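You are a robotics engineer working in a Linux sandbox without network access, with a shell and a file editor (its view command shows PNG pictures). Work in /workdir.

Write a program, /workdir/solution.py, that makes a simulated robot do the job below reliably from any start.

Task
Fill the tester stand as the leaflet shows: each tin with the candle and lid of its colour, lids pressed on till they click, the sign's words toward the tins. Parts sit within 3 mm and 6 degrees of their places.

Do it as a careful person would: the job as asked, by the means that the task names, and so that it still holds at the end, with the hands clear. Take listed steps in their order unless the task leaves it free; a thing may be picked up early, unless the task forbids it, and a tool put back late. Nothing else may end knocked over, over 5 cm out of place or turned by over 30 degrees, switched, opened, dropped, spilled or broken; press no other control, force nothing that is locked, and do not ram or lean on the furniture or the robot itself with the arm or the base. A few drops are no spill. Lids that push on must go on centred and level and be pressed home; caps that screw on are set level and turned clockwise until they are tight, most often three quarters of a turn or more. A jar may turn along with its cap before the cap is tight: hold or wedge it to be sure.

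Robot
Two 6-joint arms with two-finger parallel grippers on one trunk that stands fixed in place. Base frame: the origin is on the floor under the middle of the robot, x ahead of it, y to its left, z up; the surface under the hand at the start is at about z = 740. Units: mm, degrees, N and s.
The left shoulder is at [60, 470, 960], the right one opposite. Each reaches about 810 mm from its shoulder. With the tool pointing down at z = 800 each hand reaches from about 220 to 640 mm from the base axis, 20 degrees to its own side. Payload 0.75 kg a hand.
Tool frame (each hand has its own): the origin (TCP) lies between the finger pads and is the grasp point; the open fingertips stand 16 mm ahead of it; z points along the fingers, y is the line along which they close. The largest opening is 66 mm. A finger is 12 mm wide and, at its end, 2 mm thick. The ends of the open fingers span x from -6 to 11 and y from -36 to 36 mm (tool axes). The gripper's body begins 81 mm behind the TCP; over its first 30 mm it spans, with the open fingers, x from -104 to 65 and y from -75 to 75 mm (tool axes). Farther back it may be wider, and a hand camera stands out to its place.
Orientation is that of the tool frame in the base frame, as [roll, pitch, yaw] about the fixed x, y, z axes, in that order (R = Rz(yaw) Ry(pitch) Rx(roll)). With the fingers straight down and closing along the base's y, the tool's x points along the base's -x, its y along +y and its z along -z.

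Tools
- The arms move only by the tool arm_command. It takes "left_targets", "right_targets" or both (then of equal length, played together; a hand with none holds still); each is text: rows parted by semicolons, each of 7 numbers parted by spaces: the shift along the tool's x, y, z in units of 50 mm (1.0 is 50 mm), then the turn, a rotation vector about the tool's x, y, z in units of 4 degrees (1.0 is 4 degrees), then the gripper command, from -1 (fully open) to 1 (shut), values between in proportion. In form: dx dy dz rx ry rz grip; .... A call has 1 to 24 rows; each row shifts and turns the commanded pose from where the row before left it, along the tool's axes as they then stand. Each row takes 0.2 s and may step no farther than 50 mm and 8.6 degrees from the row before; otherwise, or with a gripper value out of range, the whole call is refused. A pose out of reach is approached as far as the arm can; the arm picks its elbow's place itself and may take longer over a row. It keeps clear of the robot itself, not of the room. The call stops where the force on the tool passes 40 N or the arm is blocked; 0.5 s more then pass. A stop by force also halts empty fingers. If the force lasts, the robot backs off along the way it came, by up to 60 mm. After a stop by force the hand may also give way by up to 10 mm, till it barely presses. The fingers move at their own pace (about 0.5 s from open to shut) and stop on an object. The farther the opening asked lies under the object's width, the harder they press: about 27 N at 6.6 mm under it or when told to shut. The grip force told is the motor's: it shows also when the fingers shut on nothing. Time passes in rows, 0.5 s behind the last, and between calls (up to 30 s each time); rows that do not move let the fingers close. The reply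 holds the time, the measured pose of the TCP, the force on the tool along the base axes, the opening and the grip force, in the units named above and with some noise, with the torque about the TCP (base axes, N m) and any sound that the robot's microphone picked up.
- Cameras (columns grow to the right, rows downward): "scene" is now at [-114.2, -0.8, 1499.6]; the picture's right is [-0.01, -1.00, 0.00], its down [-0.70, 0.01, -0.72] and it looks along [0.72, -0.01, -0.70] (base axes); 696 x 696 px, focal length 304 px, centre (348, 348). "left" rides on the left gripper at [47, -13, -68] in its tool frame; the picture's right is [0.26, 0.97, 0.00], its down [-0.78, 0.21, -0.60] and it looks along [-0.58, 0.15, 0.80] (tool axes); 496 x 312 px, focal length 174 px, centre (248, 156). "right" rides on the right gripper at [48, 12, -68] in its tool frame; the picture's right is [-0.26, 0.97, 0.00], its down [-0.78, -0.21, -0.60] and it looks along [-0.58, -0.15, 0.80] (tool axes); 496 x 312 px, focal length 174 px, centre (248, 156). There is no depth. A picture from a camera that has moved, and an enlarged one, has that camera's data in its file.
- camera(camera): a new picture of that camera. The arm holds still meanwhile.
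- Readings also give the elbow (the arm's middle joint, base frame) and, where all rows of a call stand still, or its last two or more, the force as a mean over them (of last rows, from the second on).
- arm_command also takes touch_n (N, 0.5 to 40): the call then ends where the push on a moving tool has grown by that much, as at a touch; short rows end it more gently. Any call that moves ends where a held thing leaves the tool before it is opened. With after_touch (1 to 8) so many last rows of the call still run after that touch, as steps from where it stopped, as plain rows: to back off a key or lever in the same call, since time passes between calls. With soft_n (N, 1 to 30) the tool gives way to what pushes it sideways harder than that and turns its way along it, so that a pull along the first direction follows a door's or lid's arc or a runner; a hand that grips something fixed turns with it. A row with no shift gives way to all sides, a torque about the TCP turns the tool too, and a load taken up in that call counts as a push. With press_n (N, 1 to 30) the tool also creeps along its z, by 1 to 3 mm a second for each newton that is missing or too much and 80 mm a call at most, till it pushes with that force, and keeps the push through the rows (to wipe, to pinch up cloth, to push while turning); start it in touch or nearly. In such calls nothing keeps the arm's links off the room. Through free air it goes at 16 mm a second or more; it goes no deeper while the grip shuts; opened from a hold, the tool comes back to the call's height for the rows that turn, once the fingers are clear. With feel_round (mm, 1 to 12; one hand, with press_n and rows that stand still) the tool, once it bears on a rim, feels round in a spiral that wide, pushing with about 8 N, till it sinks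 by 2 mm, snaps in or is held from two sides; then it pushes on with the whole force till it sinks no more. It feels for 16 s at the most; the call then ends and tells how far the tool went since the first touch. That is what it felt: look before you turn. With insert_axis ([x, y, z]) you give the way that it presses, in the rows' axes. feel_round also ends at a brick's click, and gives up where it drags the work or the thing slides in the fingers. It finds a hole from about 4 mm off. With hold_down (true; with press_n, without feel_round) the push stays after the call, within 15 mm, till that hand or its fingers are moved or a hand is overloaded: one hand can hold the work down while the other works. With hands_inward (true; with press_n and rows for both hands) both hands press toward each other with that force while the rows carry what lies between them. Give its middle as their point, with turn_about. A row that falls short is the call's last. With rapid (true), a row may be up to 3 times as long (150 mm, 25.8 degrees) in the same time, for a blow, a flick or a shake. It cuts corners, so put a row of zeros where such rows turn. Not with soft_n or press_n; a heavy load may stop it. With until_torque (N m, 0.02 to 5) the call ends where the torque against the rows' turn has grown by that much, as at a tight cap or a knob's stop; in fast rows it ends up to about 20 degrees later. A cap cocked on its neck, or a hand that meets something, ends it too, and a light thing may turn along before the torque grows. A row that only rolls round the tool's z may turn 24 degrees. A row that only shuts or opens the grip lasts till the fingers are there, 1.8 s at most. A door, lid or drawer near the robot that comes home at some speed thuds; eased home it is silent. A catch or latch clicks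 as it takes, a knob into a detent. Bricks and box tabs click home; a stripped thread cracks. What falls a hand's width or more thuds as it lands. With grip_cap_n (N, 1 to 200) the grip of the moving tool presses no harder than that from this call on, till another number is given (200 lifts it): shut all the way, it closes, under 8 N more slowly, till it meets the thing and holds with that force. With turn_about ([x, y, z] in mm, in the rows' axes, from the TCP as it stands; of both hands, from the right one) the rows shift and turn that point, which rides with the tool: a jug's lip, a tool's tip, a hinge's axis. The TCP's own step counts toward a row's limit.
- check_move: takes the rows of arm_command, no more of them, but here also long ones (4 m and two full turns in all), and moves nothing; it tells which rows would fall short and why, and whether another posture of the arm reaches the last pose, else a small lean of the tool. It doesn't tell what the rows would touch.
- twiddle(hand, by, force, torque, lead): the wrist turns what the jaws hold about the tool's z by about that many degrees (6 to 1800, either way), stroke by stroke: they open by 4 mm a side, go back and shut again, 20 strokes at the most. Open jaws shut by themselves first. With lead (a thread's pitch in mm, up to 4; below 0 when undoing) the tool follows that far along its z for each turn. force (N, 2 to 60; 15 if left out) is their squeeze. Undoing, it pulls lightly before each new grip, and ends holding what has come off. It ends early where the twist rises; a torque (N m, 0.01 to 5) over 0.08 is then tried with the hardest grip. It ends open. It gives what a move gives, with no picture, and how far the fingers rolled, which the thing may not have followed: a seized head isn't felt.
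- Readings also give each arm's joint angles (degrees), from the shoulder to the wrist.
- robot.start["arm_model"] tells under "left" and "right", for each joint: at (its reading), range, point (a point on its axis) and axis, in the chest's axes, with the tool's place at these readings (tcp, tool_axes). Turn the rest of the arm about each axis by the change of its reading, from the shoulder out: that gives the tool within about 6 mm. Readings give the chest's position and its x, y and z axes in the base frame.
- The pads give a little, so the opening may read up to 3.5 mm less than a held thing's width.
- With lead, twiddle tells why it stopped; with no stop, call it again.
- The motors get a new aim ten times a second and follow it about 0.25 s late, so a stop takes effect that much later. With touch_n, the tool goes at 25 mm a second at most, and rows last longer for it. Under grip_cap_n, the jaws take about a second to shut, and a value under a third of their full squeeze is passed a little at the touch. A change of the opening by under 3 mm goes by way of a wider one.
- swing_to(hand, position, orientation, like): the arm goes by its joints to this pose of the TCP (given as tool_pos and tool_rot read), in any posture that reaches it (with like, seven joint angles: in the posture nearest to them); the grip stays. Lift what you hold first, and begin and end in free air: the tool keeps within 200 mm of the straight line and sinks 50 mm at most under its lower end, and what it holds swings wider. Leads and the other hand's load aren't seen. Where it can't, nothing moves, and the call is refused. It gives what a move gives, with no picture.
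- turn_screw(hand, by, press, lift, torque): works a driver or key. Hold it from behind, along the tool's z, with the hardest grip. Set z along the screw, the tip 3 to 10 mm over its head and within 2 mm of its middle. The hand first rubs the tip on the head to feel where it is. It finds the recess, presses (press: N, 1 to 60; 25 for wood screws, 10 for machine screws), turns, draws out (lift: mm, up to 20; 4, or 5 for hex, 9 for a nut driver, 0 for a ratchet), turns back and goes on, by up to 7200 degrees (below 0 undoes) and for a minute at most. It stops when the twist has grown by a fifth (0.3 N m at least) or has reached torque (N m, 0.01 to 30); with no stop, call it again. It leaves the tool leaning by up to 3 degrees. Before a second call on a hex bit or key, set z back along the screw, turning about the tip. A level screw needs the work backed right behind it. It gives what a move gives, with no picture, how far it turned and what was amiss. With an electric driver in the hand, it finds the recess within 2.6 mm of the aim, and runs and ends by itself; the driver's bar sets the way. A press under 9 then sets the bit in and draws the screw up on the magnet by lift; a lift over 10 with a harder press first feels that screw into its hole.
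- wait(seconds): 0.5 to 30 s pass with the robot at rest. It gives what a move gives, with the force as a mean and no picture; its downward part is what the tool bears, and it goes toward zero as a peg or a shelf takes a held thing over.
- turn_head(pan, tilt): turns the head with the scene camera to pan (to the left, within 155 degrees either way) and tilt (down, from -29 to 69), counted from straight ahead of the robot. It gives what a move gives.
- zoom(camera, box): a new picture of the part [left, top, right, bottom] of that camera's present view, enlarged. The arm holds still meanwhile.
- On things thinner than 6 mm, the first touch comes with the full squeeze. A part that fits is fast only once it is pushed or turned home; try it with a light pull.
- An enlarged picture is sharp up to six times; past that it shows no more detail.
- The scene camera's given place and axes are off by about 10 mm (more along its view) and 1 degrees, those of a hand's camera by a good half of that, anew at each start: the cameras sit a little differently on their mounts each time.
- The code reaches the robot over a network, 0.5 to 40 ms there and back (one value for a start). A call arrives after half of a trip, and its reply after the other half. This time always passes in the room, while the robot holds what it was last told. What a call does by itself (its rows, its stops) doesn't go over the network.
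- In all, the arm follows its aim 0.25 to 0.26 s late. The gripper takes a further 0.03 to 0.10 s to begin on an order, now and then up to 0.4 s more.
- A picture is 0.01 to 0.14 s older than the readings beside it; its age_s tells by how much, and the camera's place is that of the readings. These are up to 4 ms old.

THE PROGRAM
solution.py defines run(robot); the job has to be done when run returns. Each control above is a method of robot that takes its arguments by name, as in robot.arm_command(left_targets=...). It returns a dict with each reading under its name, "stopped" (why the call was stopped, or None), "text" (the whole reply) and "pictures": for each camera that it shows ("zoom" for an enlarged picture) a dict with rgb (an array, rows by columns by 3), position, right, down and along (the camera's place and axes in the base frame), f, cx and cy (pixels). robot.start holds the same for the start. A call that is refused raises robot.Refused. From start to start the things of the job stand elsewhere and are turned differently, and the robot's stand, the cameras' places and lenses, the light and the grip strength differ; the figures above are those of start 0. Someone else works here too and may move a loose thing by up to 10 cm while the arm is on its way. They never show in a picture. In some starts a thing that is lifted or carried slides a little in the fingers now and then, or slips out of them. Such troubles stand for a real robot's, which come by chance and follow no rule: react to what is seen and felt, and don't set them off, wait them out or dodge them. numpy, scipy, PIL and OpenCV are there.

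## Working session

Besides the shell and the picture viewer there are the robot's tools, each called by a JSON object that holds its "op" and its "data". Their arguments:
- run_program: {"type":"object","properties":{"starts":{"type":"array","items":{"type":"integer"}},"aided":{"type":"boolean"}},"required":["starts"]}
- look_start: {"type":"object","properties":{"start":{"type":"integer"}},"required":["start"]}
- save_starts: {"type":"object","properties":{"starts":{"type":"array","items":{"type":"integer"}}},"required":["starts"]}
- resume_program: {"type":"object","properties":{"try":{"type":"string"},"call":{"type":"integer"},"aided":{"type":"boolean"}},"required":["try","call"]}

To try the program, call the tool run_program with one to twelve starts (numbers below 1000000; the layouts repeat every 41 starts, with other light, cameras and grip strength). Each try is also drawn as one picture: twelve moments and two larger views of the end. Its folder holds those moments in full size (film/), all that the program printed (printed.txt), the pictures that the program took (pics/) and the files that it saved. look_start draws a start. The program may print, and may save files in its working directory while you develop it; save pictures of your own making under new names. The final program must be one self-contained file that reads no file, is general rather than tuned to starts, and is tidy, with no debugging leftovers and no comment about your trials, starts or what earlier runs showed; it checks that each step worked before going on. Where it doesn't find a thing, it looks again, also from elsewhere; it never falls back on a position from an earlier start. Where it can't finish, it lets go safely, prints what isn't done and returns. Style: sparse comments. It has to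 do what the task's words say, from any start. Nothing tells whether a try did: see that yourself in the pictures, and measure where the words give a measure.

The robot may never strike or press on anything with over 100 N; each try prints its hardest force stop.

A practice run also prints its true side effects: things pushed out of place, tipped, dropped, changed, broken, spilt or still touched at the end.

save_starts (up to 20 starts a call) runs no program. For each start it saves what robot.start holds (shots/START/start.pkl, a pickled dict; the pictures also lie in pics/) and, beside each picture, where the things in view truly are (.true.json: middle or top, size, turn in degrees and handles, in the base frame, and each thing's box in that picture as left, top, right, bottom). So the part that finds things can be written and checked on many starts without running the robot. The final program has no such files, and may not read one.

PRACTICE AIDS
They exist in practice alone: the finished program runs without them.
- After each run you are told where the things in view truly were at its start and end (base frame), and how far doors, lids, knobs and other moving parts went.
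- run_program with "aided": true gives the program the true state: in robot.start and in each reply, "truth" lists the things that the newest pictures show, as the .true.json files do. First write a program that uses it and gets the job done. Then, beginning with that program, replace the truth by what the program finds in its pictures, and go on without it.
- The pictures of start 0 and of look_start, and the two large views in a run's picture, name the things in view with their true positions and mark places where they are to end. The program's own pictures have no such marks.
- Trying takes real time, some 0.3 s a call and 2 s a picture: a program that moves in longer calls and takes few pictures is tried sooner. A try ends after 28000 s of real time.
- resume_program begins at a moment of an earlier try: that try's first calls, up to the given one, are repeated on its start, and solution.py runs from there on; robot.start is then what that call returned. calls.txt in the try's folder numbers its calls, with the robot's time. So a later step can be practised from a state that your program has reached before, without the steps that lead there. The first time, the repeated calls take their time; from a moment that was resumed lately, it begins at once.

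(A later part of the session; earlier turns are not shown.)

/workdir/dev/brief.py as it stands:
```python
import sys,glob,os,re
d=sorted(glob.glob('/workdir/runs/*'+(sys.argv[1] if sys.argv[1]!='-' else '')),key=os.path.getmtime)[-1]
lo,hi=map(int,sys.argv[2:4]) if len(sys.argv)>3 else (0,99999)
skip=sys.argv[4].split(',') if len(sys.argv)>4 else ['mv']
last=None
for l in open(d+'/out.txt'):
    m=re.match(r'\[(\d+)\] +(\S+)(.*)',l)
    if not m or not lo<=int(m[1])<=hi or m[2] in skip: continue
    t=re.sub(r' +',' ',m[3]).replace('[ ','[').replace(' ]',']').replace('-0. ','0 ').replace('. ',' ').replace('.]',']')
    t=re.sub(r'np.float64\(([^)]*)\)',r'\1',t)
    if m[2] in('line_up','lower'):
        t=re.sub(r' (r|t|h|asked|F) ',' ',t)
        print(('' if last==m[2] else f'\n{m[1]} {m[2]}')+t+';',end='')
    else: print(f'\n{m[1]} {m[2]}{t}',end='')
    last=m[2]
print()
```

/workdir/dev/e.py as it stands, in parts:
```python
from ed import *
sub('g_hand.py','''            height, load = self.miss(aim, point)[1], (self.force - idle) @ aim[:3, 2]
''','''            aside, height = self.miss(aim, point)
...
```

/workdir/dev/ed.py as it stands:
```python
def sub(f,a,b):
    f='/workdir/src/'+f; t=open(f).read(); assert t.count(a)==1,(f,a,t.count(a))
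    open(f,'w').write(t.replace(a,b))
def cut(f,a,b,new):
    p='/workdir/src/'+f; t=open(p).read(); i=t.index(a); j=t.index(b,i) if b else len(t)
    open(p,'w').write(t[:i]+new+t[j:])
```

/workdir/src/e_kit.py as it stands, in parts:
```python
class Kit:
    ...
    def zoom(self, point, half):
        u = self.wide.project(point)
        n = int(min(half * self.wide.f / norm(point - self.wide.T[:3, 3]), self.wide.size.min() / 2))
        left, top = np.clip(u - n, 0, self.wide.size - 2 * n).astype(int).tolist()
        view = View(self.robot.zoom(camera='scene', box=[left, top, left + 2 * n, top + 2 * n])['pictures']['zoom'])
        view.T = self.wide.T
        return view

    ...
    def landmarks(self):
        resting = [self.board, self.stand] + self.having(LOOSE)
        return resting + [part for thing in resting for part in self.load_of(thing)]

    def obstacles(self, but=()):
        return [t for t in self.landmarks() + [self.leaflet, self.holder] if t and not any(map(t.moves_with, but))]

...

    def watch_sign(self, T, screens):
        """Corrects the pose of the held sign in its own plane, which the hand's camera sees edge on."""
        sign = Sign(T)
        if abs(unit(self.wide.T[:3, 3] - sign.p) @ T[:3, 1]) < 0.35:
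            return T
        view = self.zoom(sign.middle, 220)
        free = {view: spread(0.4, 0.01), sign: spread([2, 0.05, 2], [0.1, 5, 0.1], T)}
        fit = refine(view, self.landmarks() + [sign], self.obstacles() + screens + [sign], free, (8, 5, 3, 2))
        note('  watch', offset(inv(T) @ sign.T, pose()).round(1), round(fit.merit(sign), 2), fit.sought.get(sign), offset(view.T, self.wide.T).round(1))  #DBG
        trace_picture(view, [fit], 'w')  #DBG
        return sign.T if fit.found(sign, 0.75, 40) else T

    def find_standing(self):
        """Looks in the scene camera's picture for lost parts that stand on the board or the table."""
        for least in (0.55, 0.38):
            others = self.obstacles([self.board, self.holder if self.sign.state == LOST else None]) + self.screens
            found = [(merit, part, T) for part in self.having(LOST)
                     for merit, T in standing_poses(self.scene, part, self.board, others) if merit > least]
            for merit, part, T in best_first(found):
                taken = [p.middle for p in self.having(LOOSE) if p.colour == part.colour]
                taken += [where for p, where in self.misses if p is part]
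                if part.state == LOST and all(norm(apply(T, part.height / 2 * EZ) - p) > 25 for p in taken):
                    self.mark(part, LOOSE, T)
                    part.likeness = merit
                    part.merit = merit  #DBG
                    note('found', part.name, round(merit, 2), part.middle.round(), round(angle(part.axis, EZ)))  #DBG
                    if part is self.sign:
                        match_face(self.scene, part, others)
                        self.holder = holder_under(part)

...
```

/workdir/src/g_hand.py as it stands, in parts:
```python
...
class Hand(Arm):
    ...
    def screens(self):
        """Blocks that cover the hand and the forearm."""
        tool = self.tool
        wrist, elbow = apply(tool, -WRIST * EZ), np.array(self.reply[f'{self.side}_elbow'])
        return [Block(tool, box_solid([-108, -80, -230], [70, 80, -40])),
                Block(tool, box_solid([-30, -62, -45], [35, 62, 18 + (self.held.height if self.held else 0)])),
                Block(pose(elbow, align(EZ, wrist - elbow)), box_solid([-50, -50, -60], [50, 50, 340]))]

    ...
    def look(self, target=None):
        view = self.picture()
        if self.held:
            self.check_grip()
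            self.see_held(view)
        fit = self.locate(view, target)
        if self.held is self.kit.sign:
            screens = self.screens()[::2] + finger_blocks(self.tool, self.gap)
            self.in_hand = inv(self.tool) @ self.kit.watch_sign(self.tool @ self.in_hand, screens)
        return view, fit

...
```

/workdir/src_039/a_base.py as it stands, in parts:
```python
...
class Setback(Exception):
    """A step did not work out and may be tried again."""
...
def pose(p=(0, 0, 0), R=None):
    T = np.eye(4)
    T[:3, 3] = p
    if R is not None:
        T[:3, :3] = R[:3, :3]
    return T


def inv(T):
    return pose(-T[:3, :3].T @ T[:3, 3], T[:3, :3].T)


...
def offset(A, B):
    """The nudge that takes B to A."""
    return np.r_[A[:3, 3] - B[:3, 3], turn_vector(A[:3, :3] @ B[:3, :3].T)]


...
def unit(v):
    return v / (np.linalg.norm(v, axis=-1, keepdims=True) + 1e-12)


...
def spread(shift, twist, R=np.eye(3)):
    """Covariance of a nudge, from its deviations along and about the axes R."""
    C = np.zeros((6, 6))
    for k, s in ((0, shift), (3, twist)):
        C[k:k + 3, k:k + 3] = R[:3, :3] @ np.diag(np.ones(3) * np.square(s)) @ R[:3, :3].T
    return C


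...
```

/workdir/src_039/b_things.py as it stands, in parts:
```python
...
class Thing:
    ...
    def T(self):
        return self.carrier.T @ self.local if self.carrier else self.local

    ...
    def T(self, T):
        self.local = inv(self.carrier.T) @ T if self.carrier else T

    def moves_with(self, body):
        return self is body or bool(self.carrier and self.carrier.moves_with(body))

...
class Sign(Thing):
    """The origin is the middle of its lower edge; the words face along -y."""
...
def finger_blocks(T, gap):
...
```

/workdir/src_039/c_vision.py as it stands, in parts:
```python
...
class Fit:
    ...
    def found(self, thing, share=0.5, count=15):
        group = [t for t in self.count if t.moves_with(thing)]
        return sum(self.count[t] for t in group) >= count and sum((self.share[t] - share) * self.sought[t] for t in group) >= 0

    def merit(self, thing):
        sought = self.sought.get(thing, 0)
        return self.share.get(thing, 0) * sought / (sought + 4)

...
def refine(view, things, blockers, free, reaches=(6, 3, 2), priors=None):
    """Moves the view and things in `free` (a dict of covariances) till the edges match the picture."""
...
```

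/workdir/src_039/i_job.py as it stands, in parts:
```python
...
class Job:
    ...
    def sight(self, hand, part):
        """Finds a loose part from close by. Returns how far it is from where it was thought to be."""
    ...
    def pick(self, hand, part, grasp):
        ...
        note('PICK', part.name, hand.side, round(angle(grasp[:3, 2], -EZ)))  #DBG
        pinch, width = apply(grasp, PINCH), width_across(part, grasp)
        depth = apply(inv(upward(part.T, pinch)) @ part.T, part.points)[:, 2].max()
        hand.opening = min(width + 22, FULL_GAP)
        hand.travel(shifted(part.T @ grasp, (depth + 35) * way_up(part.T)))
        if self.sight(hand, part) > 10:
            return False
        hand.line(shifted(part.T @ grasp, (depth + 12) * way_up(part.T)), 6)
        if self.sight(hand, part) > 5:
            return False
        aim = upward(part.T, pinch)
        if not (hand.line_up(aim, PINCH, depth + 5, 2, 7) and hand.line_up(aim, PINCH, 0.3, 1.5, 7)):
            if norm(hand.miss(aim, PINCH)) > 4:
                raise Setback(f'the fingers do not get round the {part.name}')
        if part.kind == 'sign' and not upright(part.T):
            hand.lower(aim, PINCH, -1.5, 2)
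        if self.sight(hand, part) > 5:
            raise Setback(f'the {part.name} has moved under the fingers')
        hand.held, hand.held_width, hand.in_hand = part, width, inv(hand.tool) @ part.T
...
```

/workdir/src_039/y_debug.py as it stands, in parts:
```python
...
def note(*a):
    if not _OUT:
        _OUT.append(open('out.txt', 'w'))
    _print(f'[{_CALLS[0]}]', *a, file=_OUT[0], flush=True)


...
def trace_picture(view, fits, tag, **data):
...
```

```bash
cd /workdir/dev; for s in 87 44 57 91; do echo == $s; python3 brief.py 040_start$s 20 60 survey,like,line_up,askew,inspect | cut -c1-150; done; python3 - <<'E'
import cv2,glob,numpy as np
ims=[]
for s in (87,44,57,91):
    fs=sorted(glob.glob(f'/workdir/runs/040_start{s}/v*_w.jpg'))
    for f in (fs[0],fs[-1]):
        im=cv2.imread(f); h,w=im.shape[:2]; im=im[h//4:3*h//4,w//4:3*w//4]; ims.append(cv2.resize(im,(400,400),interpolation=cv2.INTER_CUBIC))
print(h,w)
cv2.imwrite('m.png',np.vstack([np.hstack(ims[0::2]),np.hstack(ims[1::2])]))
E
```

```text
== 87

20 mv r [416.9 -203.8 813.3] err [0 0 0 0 0 0] F [1 0 2] gap 26.1 ..... lag [-0.02 0.03 -0.01 -0.04 -0.29 0.22] q [26 23 22 46 37 -96]
21 mv r [416 -204.1 805.2] err [0 0 0 0 0 0] F [2 -1 2] gap 26.1 ..... lag [-0.08 -0.16 -0.01 -0.15 -0.19 0.48] q [26 24 22 47 36 -98]
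22 mv r [416.1 -205 798.7] err [0 0 0 0 0 0] F [-1 -1 3] gap 26.1 ..... lag [-0.03 -0.15 -0.19 -0.07 -0.22 0.33] q [26 25 22 48 36 -99]
23 look r [-0.4 -0.1 -0.1 0 0 0] 356 0.87 sign [0.5 1.8 0 0 0 -0.3] 95 0.99
24 gripped 2.9 [-2.62 0 1.06]
25 mv r [416.6 -206.1 827] err [0.4 -0.6 0.3 -0.4 -0.2 0] F [0 0 -4] gap 2.9 .---++ lag [-0.05 -2.32 -0.68 0.37 0.26 -0.27] q [26 21 22 43 39 -93]
26 held [2 -0.4 5 -0.6 1.3 -0.1] [0.45, 0.63, 0.59, 0.72]
26 look r [0.1 -0.2 -0.5 0 0 0] 279 0.89
27 watch [3.4 0 6 0 1.9 0] 0.93 54 [-0.1 0.1 0.2 0 0 -0]
27 PUT sign True
28 mv r [526.1 -36.7 844.1] err [-1.4 0.5 -3.9 -0.4 0.2 0.3] F [0 -1 2] gap 2.9 ++++-- lag [0.05 -0.43 0.08 0.4 -0.37 0.07] q [37 53 -41 27 60 -60]
29 held [0.4 0.7 0.4 0.2 0.6 0.1] [0.17, 0.82, 0.6]
29 look r [0.8 0.3 0.6 -0.1 0.1 0.1] 367 0.98 stand [-0.2 -0.8 0 0 0 0.1] 218 0.99
30 watch [0.8 0 0.6 0 0.1 -0] 0.94 61 [-0.3 -0.2 0.3 0 0 -0]
31 mv r [527.7 -37.9 829.1] err [-0.5 -0.4 -2.7 -0.5 0.5 -0.1] F [2 0 2] gap 2.9 -+++-- lag [-0.15 -0.66 0.6 0.56 -0.94 -0.48] q [36 54 -40 28 58 -62]
32 held [0 0 0 0 0 0] [0.76, 0.63, 0.59]
32 look r [0.1 0.2 -0.3 0 0 -0] 353 0.97 stand [0.1 -0.2 0 0 0 0] 214 0.99
33 watch [-0.2 0 0.1 0 0.1 -0] 0.86 59 [-0.2 -0.2 0.3 0 0 0]
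34 mv r [527 -38.3 819.6] err [0 0 0 0 0 0] F [-6 -5 0] gap 2.9 ..... lag [0.01 -0.8 0.33 0.65 -1.05 -0.47] q [36 55 -40 28 57 -62]
35 mv r [529.5 -36.5 821.1] err [0 0 0 0 0 0] F [-10 -6 0] gap 2.9 ..... lag [-0.14 -0.75 0.14 0.45 -0.58 -0.18] q [36 55 -41 28 58 -62]
36 mv r [529 -36.9 820.8] err [0 0 0 0 0 0] F [-6 -5 0] gap 2.9 ..... lag [-0.16 -1.04 -0.03 0.33 -0.38 -0.25] q [36 55 -41 28 58 -62]
37 mv r [530.1 -35.2 819] err [0 0 0 0 0 0] F [-1 0 2] gap 2.9 ..... lag [0 -0.61 0.24 0.42 -0.63 -0.3] q [36 55 -41 28 57 -62]
37 lower 2.3 0.9 13.3 11.6 2.1;
38 mv r [530.7 -35.7 818.2] err [0 0 0 0 0 0] F [6 3 10] gap 2.9 ..... lag [0 -0.8 0.44 -0.21 -0.29 -0.21] q [36 55 -40 29 57 -62]
38 lower 2.8 0.6 12.6 8.1 9.8;
39 mv r [530.7 -35.9 818] err [0 0 0 0 0 0] F [5 2 10] gap 2.9 ..... lag [0.23 -0.58 0.2 -0.26 -0.3 0.06] q [36 55 -40 29 56 -62]
40 !! {'stopped': 'stopped in row 2 (right hand): it sank and bears again, or is held from two sides; the commanded pose is now the measured one', 'th
41 mv r [528.3 -36.5 805.1] err [0 0 0 0 0 0] F [0 0 6] gap 2.9 ..... lag [-0.03 -0.05 -0.04 0 -0.02 0.1] q [36 55 -37 29 53 -64]
41 felt [1 0.9 0] -0.5643152806491116
41 lowered -0.6 
43 mv r [526.6 -39.8 839.4] err [-1 -2.1 -8.8 -0.8 0.3 0] F [0 1 -4] gap 10.9 .---++ lag [-0.05 -2.89 -1.2 0.36 0.51 0.08] q [36 52 -39 27 58 -61]
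44 mv r [480.9 -41.4 843.8] err [-0.7 -1.5 -5.6 -0.3 0.5 -0.2] F [7 5 -1] gap 65.6 +-++-- lag [0.23 -2.94 -0.08 0.34 -0.38 0.06] q [39 43 -23 28 51 -6
45 look r [1 -0.1 0.2 0.1 0.3 -0.1] 491 0.94 stand [0.3 0.5 0 0 0 0] 216 1.0
45 CHECK sign True [2.2 -1.7 1.2]
47 mv r [296.6 -599.6 987.8] err [0.5 0.4 2.8 0 -0.5 -0] F [0 1 2] gap 65.6 -++--- lag [-0.14 0.08 0.29 -0.11 -0.56 0.12] q [-27 -17 30 0 75 -25]
== 44

20 mv r [488.7 -186.7 811.2] err [0 0 0 0 0 0] F [-4 -1 2] gap 25.9 ..... lag [-0.23 -0.13 -0.72 0.25 -0.03 0.05] q [14 34 14 71 51 -124]
21 mv r [487.7 -190 803.3] err [0 0 0 0 0 0] F [1 1 2] gap 25.9 ..... lag [0.06 -0.23 0.15 0.42 -0.31 -0.09] q [13 35 15 73 51 -127]
22 mv r [486.7 -189.6 796.6] err [0 0 0 0 0 0] F [0 0 2] gap 25.9 ..... lag [0.29 -0.4 -0.06 0.33 -0.21 0.11] q [14 36 15 74 50 -128]
23 mv r [489.3 -187.1 797.2] err [0 0 0 0 0 0] F [-4 -2 2] gap 25.9 ..... lag [0.2 -0.38 -0.59 -0.1 0.05 0.58] q [14 36 15 73 50 -127]
24 mv r [488.8 -188 796.7] err [0 0 0 0 0 0] F [-4 0 2] gap 25.9 ..... lag [-0.14 -0.74 -0.68 -0.32 0.36 0.65] q [14 36 15 73 51 -127]
25 look r [0.4 -0.2 -0.4 0.1 -0.1 0.1] 303 0.93 sign [-0.1 -2.4 0 0 0 -0.2] 85 0.91
26 gripped 2.7 [0.01 0 -4.15]
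27 mv r [487.9 -190 822.1] err [-1 -1.4 -2.3 -0.5 0.2 -0.1] F [4 1 -3] gap 2.7 .-+-++ lag [-0.05 -2.47 -0.09 0.14 0.38 0.04] q [14 32 15 70 52 -122]
28 held [-2.3 0.2 0.9 0 -0.2 0.1] [0.08, 0.83, 0.9]
28 look r [0.1 0 0.1 -0.1 0.1 -0] 292 0.93
29 watch [-2.4 0 -0.4 0.2 0 0] 0.93 95 [-0.1 -0.1 0.3 0 0 -0]
29 PUT sign True
30 mv r [596.8 -21.2 842.3] err [-2.4 -0.5 -3.3 -0.2 0 0.3] F [3 1 1] gap 2.7 ++++-- lag [0.08 -0.04 -0.9 0.32 -0.05 0.44] q [27 60 -46 54 59 -82]
31 held [0.8 -0.2 -0.1 -0.1 -1 0] [0.69, 0.98, 0.92]
31 look r [-0.8 1 0.1 0 -0.1 -0.1] 445 0.99 stand [-0.5 -0.9 0 0 0 -0.1] 212 1.0
32 watch [0.9 0 0.1 0.1 -1.1 0] 0.96 89 [-0.5 -0.5 0.3 0 0 -0]
33 mv r [597.5 -21 826.2] err [-0.9 -0.9 -3.9 -0.3 0.5 0.1] F [-8 -4 1] gap 2.7 -+-+-- lag [-0.04 -0.58 -0.56 0.61 -0.53 -0.08] q [27 62 -46 55 58 -83
34 held [-0.1 0.1 0 -0.1 -0.1 0.2] [0.88, 0.93, 0.89]
34 look r [0.1 0.4 -0.4 0 0 -0] 442 0.97 stand [0.1 0.3 0 0 0 0] 203 0.99
35 watch [0.1 0 0.2 0.1 -0.1 0] 0.89 91 [-0.4 -0.3 0.2 0 0 -0]
36 mv r [599.2 -20.2 821.2] err [0 0 0 0 0 0] F [-5 -3 1] gap 2.7 ..... lag [0.21 -0.36 -0.8 0.59 -0.46 0] q [27 62 -47 55 58 -83]
37 mv r [600 -18.6 816.5] err [0 0 0 0 0 0] F [-8 -4 2] gap 2.7 ..... lag [0.19 -0.95 0.21 0.73 -0.68 -0.37] q [27 63 -48 55 58 -83]
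37 lower 1.3 0.3 12.7 13.9 0.7;
38 mv r [600.4 -18.2 816.5] err [0 0 0 0 0 0] F [2 1 2] gap 2.7 ..... lag [0.17 -1.06 0.55 0.73 -0.67 -0.5] q [27 63 -48 55 58 -83]
38 lower 2.0 0.5 12.7 9.2 0.7;
39 mv r [600.8 -18.8 815.8] err [0 0 0 0 0 0] F [2 -2 7] gap 2.7 ..... lag [0.14 -0.49 0.53 -0.11 -0.82 -0.89] q [27 63 -47 56 57 -84]
39 lower 2.3 0.6 12.3 5.7 6.4;
40 mv r [601 -18 816.6] err [0 0 0 0 0 0] F [-11 -6 3] gap 2.7 ..... lag [0.17 -0.58 -0.27 0.28 -0.38 -0.22] q [27 64 -48 55 58 -83]
41 !! {'stopped': 'stopped in row 2 (right hand): it sank and bears again, or is held from two sides; the commanded pose is now the measured one', 'th
42 mv r [600 -19.1 803.9] err [0 0 0 0 0 0] F [-1 -1 6] gap 2.7 ..... lag [0.01 -0.02 -0.01 -0.09 0 -0] q [27 64 -46 57 56 -86]
42 felt [1.73 0.59 0] 0.38144228600049246
42 lowered 0.4 
44 mv r [597.6 -19.5 834.3] err [-1 0.5 -10 -0.6 0.6 -0] F [0 0 -3] gap 10.7 .---++ lag [-0.15 -3.58 -0.02 0.32 0.15 -0.28] q [27 61 -46 55 59 -81]
45 mv r [556.4 -17.6 842.6] err [1.2 2 -1.7 -0.1 -0.2 -0.3] F [7 5 -3] gap 65.9 +-++-- lag [-0.09 -3.16 0.25 0.66 0.17 -0.36] q [29 51 -27 59 51 -88]
46 look r [-0.4 -0.6 0.1 0 0 0] 433 0.83 stand [0.5 0 0 0 0 0] 181 1.0
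46 CHECK sign True [0.8 -0.3 3.4]
48 mv r [296 -600.5 987.5] err [0 -0.5 2.5 -0.1 -0.3 0.1] F [1 1 2] gap 65.9 -++--+ lag [0.09 -0.04 0.17 -0.06 -0.36 0.16] q [-35 -18 31 3 76 -33]
== 57

20 mv l [425.8 -86.1 800.4] err [0 0 0 0 0 0] F [0 1 2] gap 26.0 ..... lag [0.12 -0.35 -0.22 -0.28 -0.48 0.12] q [-49 55 -31 -38 44 68]
21 look l [-0.3 -0.1 -0.3 0 0 0] 267 0.94 sign [0 0 0 0 0 0] 95 0.95
22 gripped 3.0 [0.96 0 0.64]
23 mv l [425.8 -85.2 818.2] err [-0.5 1.7 -9.6 0.7 0.3 -0] F [-1 0 -4] gap 3.0 .--++- lag [0.13 -3.18 -0.93 -0.03 0.27 -0.17] q [-49 53 -32 -37 46 65]
24 held [-0.9 -0.1 -0.1 0.1 0.3 -0.3] [0.79, 0.91, 0.88]
24 look l [0.5 -0.1 0.4 0.1 -0.1 0] 187 0.91
25 watch [0.6 0 0.7 0 -1.2 -0] 0.92 46 [0 -0.4 0.3 0 0 -0]
25 PUT sign True
26 mv l [594 73.7 846.4] err [0.1 -0.6 -2.5 0 0 0] F [0 -1 2] gap 3.0 +++--+ lag [0.22 -0.51 0.22 -0.29 -0.22 0.24] q [-28 53 -39 -36 57 70]
27 held [0.3 -0.2 0 0.1 -0.5 0.1] [0.81, 0.95, 0.91]
27 look l [0.1 0.2 -0.9 0.3 0 0] 238 0.84 stand [-0.2 -0.6 0 0 0 0] 189 0.86
28 watch [-0.2 0 -1.3 0 0 -0] 0.73 79 [0.1 -0.4 0.2 0 0 -0]
29 mv l [594.3 74.7 832.5] err [0.2 1.8 -2.1 -0.1 -0.2 0.3] F [1 0 3] gap 3.0 -++--+ lag [-0.24 -0.01 -0.89 0.16 0.48 -0.43] q [-28 54 -37 -37 55 71]
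30 held [-0.8 0 -0.1 0.1 0.3 0.1] [0.76, 0.94, 0.89]
30 look l [-0.7 0.2 -0.7 -0.1 0 -0.1] 247 0.9 stand [0.1 1 0 0 0 -0.2] 211 0.94
31 watch [-0.8 0 0.4 0 -0.3 -0] 0.81 75 [0.7 -0.1 -0.5 0 0 0]
32 mv l [593.4 74.8 825.4] err [0 0 0 0 0 0] F [-9 4 1] gap 3.0 ..... lag [-0.07 0.08 -1.95 0.29 0.94 -0.65] q [-28 55 -38 -37 55 70]
33 mv l [593.6 74.9 821.2] err [0 0 0 0 0 0] F [2 -1 2] gap 3.0 ..... lag [0.12 0 -0.9 -0.19 0.41 -0.04] q [-28 55 -38 -37 55 71]
34 mv l [593.6 73.9 819.3] err [0 0 0 0 0 0] F [0 2 3] gap 3.0 ..... lag [-0.26 -0.1 -0.76 -0.09 0.33 -0.28] q [-28 55 -37 -37 54 71]
35 mv l [593.7 73.9 815.3] err [0 0 0 0 0 0] F [0 0 2] gap 3.0 ..... lag [-0.26 -0.05 -0.74 -0.22 0.29 -0.04] q [-28 56 -37 -37 54 71]
35 lower -0.4 0.2 7.7 8.2 -1.1;
36 mv l [594 73.9 811.1] err [0 0 0 0 0 0] F [0 1 2] gap 3.0 ..... lag [-0.27 -0.1 -0.71 -0.2 0.29 -0.03] q [-28 56 -37 -37 54 72]
36 lower -0.2 0.3 3.5 4.2 -1.6;
37 mv l [593.8 73.6 807.7] err [0 0 0 0 0 0] F [-5 4 3] gap 3.0 ..... lag [-0.19 0 -0.73 -0.27 0.22 0.01] q [-28 56 -37 -37 53 72]
37 lower -0.2 -0.0 0.2 -0.0 -0.1;
38 mv l [594.2 73.1 807.7] err [0 0 0 0 0 0] F [-8 5 6] gap 3.0 ..... lag [-0.29 0.25 -0.74 -0.09 0.04 0.04] q [-28 57 -38 -38 53 72]
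38 lower 0.5 -0.4 0.1 -3.5 3.2;
39 mv l [595.2 73 807.5] err [0 0 0 0 0 0] F [4 -1 13] gap 3.0 ..... lag [-0.01 0.12 -0.07 0.61 0.2 0.06] q [-28 56 -37 -39 52 73]
39 lower 1.9 -0.6 0.1 -7.0 9.6;
40 mv l [595.2 72.8 807.5] err [0 0 0 0 0 0] F [-4 3 10] gap 3.0 ..... lag [-0.38 -0.01 -0.71 0.87 0.66 -0.48] q [-28 56 -37 -39 52 73]
40 lowered 0.1 
42 mv l [592.1 72.1 849.1] err [-2.6 -1.1 -5.8 0.3 0.4 -0.2] F [0 0 -4] gap 10.6 .--++- lag [-0.15 -2.96 -1.23 0.21 0.3 -0.36] q [-28 53 -39 -36 57 68
43 mv l [545.5 65.7 855.7] err [-0.6 0.8 -3.4 0.5 0 0] F [9 -4 -2] gap 66.1 --+--+ lag [-0.05 -2.84 -0.47 -0.59 0.23 0.22] q [-31 44 -22 -37 50 70]
44 look l [0.7 0.2 0.6 -0.1 0.2 0.2] 326 0.93 stand [0 -0.1 0 0 0 0.2] 178 1.0
44 CHECK sign True [0.3 -0.1 0]
45 mv l [295.9 600.5 988.6] err [-0.1 0.4 3.7 0.2 -0.5 0.2] F [0 0 3] gap 66.1 ++++-- lag [0.01 0.26 0.04 0.22 -0.24 -0.16] q [30 -18 29 1 79 30]
== 91

20 mv l [416.8 -68.6 799.8] err [0 0 0 0 0 0] F [-3 3 2] gap 26.0 ..... lag [0.2 -0.5 -0.2 -0.48 -0.38 0.43] q [-51 57 -43 -20 57 49]
21 look l [-0.1 0 -0.2 0 0 0] 249 0.99 sign [-0.1 0.3 0 0 0 0.1] 125 0.99
22 gripped 2.8 [-0.22 0 0.76]
23 mv l [416.8 -67 818.6] err [0 1.5 -8.8 0.8 0.1 -0.1] F [-1 0 -3] gap 2.8 .--++- lag [0.23 -3.24 -0.65 -0.38 0.14 0.02] q [-52 56 -45 -19 61 48]
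24 held [-1.3 -0.2 -0.6 -0.1 -1.9 0.2] [0.73, 0.63, 0.8]
24 look l [-0.2 -0.2 0.2 0 0.1 -0.1] 92 1.0
25 watch [-0.1 0 0.5 0 -0.5 0] 0.4 11 [-0.2 0 0.2 0 0 -0]
25 PUT sign True
27 mv l [384.2 74.8 847.6] err [-0.3 -0.5 -1.2 0 0.3 -0.2] F [2 -2 2] gap 2.8 -+++-- lag [-0.13 -0.53 0.4 0.19 -0.44 -0.41] q [-55 51 -41 10 97 -142]
28 held [0 -0.1 0 0 -0.3 0] [0.86, 0.92, 0.88]
28 look l [-0.3 -1.3 0.1 0.1 -0.2 0.1] 277 0.98 stand [-0.9 -0.4 0 0 0 0.1] 170 0.98
29 watch [0 0 0 0 0 0] 0.0 0 [-0.7 -0.3 -0.2 0 0 0]
30 mv l [383 75 831.6] err [-0.6 -0.1 -1.2 -0.1 0.1 0] F [1 -2 3] gap 2.8 +++--- lag [0.16 -0.39 0.08 -0.08 -0.22 -0.02] q [-55 51 -38 10 93 -143]
31 held [0.1 0 0 0 -0.1 0] [0.85, 0.9, 0.86]
31 look l [0 -0.5 -0.4 0 -0.1 0] 239 0.99 stand [-0.2 -0.5 0 0 0 -0] 166 0.99
32 watch [0 0 0 0 0 0] 0.0 0 [-0.8 -0.6 -0.3 0 0 0]
33 mv l [382.9 74.7 826.4] err [0 0 0 0 0 0] F [-1 1 2] gap 2.8 ..... lag [0.23 -0.48 0.05 -0.06 -0.35 0.08] q [-55 51 -38 10 93 -143]
34 mv l [383.6 74.9 823.8] err [0 0 0 0 0 0] F [-1 1 1] gap 2.8 ..... lag [0.21 -0.43 0.04 -0.04 -0.38 0.1] q [-55 52 -38 10 93 -143]
35 mv l [383.8 75.5 819.2] err [0 0 0 0 0 0] F [-4 4 1] gap 2.8 ..... lag [0.13 -0.54 -0.02 -0.04 -0.44 0.01] q [-55 52 -38 10 93 -143]
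35 lower -0.8 0.6 12.4 13.5 0.1;
36 mv l [383.7 75.1 814.7] err [0 0 0 0 0 0] F [-3 3 1] gap 2.8 ..... lag [-0.17 -0.58 0 -0.12 -0.47 -0.08] q [-55 53 -38 10 92 -143]
36 lower -0.6 0.3 7.9 8.9 -0.7;
37 mv l [383.4 74.1 811.3] err [0 0 0 0 0 0] F [2 -2 1] gap 2.8 ..... lag [-0.12 -0.58 0.31 -0.03 -0.44 -0.01] q [-55 53 -38 10 91 -143]
37 lower 0.3 -0.5 4.4 4.4 0.1;
38 mv l [383.2 75 807.3] err [0 0 0 0 0 0] F [-4 6 3] gap 2.8 ..... lag [0.24 -0.51 -0.1 0.06 -0.51 0.33] q [-55 53 -38 10 91 -143]
38 lower -0.9 -0.2 0.5 0.9 1.3;
39 mv l [383.6 74.9 807] err [0 0 0 0 0 0] F [-5 6 5] gap 2.8 ..... lag [0.24 -0.15 -0.12 -0.04 -0.77 0.27] q [-55 53 -38 10 91 -143]
39 lower -0.5 0.2 0.2 -3.0 4.0;
40 mv l [383.8 74.9 807.1] err [0 0 0 0 0 0] F [-1 1 7] gap 2.8 ..... lag [0.19 -0.43 -0.21 -0.05 -0.4 0.31] q [-55 53 -38 10 91 -143]
40 lowered 0.2 
42 mv l [385.3 73.7 850.4] err [0.2 0 -2.8 0 0.3 -0.1] F [0 1 -3] gap 10.9 .--.++ lag [0.06 -2.98 -0.69 0.03 0.26 0.13] q [-55 51 -41 10 97 -142]
43 mv l [308.8 75.4 859.6] err [-0.4 -0.2 -0.7 -0.2 0.1 -0.2] F [5 -7 -0] gap 65.9 --+--- lag [-0.1 -2.71 0.02 -0.2 -0.08 -0.32] q [-62 40 -22 7 90 -1
44 look l [1 0.4 0.1 0.4 0.6 0] 295 1.0 stand [0.8 0.6 0 0 0 0] 143 1.0
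44 CHECK sign True [0 0 0]
46 mv l [296.3 600.1 987.4] err [0.3 0.1 2.4 0 -0.3 -0.1] F [0 0 3] gap 65.9 +++--+ lag [0.06 -0.13 0.4 -0.03 -0.48 0.09] q [30 -16 28 -2 77 32]
696 696
```

View /workdir/dev/m.png

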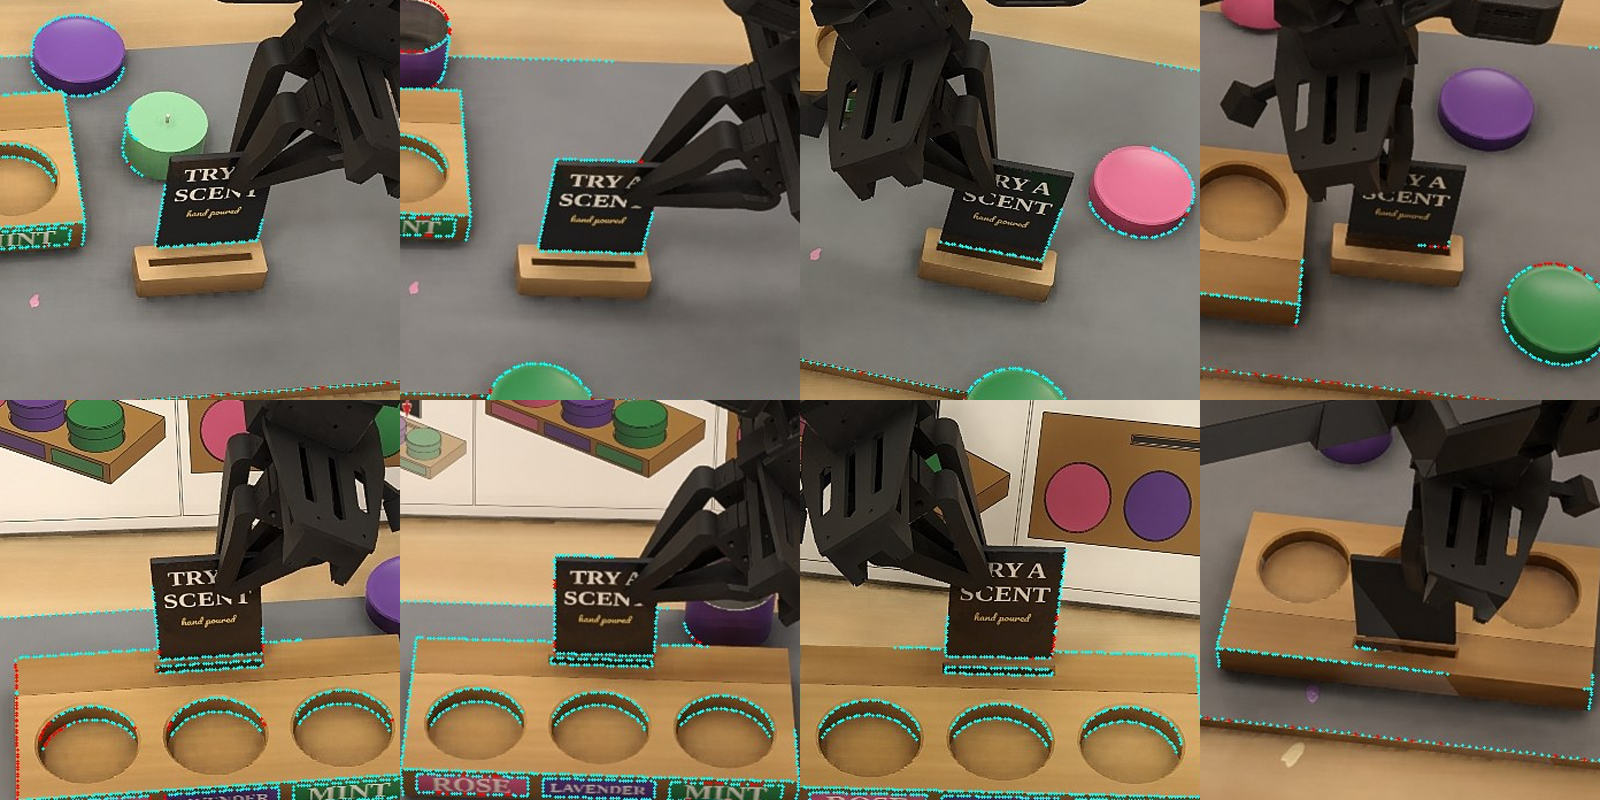

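```bash
cd /workdir/dev; python3 - <<'E'
from ed import *
cut('e_kit.py','    def watch_sign','    def find_standing','''    def watch_sign(self, T, target, fingers):
        """Corrects the held sign's pose within its plane, which the hand's camera may see edge on."""
        sign = Sign(T)
        if abs(unit(self.wide.T[:3, 3] - sign.p) @ T[:3, 1]) < 0.35:
            return T
        view = self.zoom(sign.middle, 220)
        things = [t for t in self.landmarks() if not target or t.moves_with(target)] + [sign]
        free = {view: spread(1.5, 0.01), sign: spread([2, 0.05, 2], [0.1, 5, 0.1], T)}
        fit = refine(view, things, self.obstacles() + fingers + [sign], free, (8, 5, 3, 2))
        note('  watch', offset(inv(T) @ sign.T, pose()).round(1), round(fit.merit(sign), 2), fit.sought.get(sign), offset(view.T, self.wide.T).round(1))  #DBG
        trace_picture(view, [fit], 'w')  #DBG
        return sign.T if fit.found(sign, 0.6, 45) else T

''')
sub('g_hand.py','''            screens = self.screens()[::2] + finger_blocks(self.tool, self.gap)
            self.in_hand = inv(self.tool) @ self.kit.watch_sign(self.tool @ self.in_hand, screens)
''','''            seen = self.kit.watch_sign(self.tool @ self.in_hand, target, finger_blocks(self.tool, self.gap))
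            self.in_hand = inv(self.tool) @ seen
''')
sub('i_job.py','''        if self.sight(hand, part) > 5:
            raise Setback(f'the {part.name} has moved under the fingers')
''','''        from_above = part.T
        if self.sight(hand, part) > 5:
            raise Setback(f'the {part.name} has moved under the fingers')
        if part.kind == 'sign':
            part.T = from_above  # between the fingers it shows too little of itself
''')
E
grep -n "def find_standing" -B3 ../src/e_kit.py; python3 build.py only.py
```

```text
124-        trace_picture(view, [fit], 'w')  #DBG
125-        return sign.T if fit.found(sign, 0.6, 45) else T
126-
127:    def find_standing(self):
1984 lines
```

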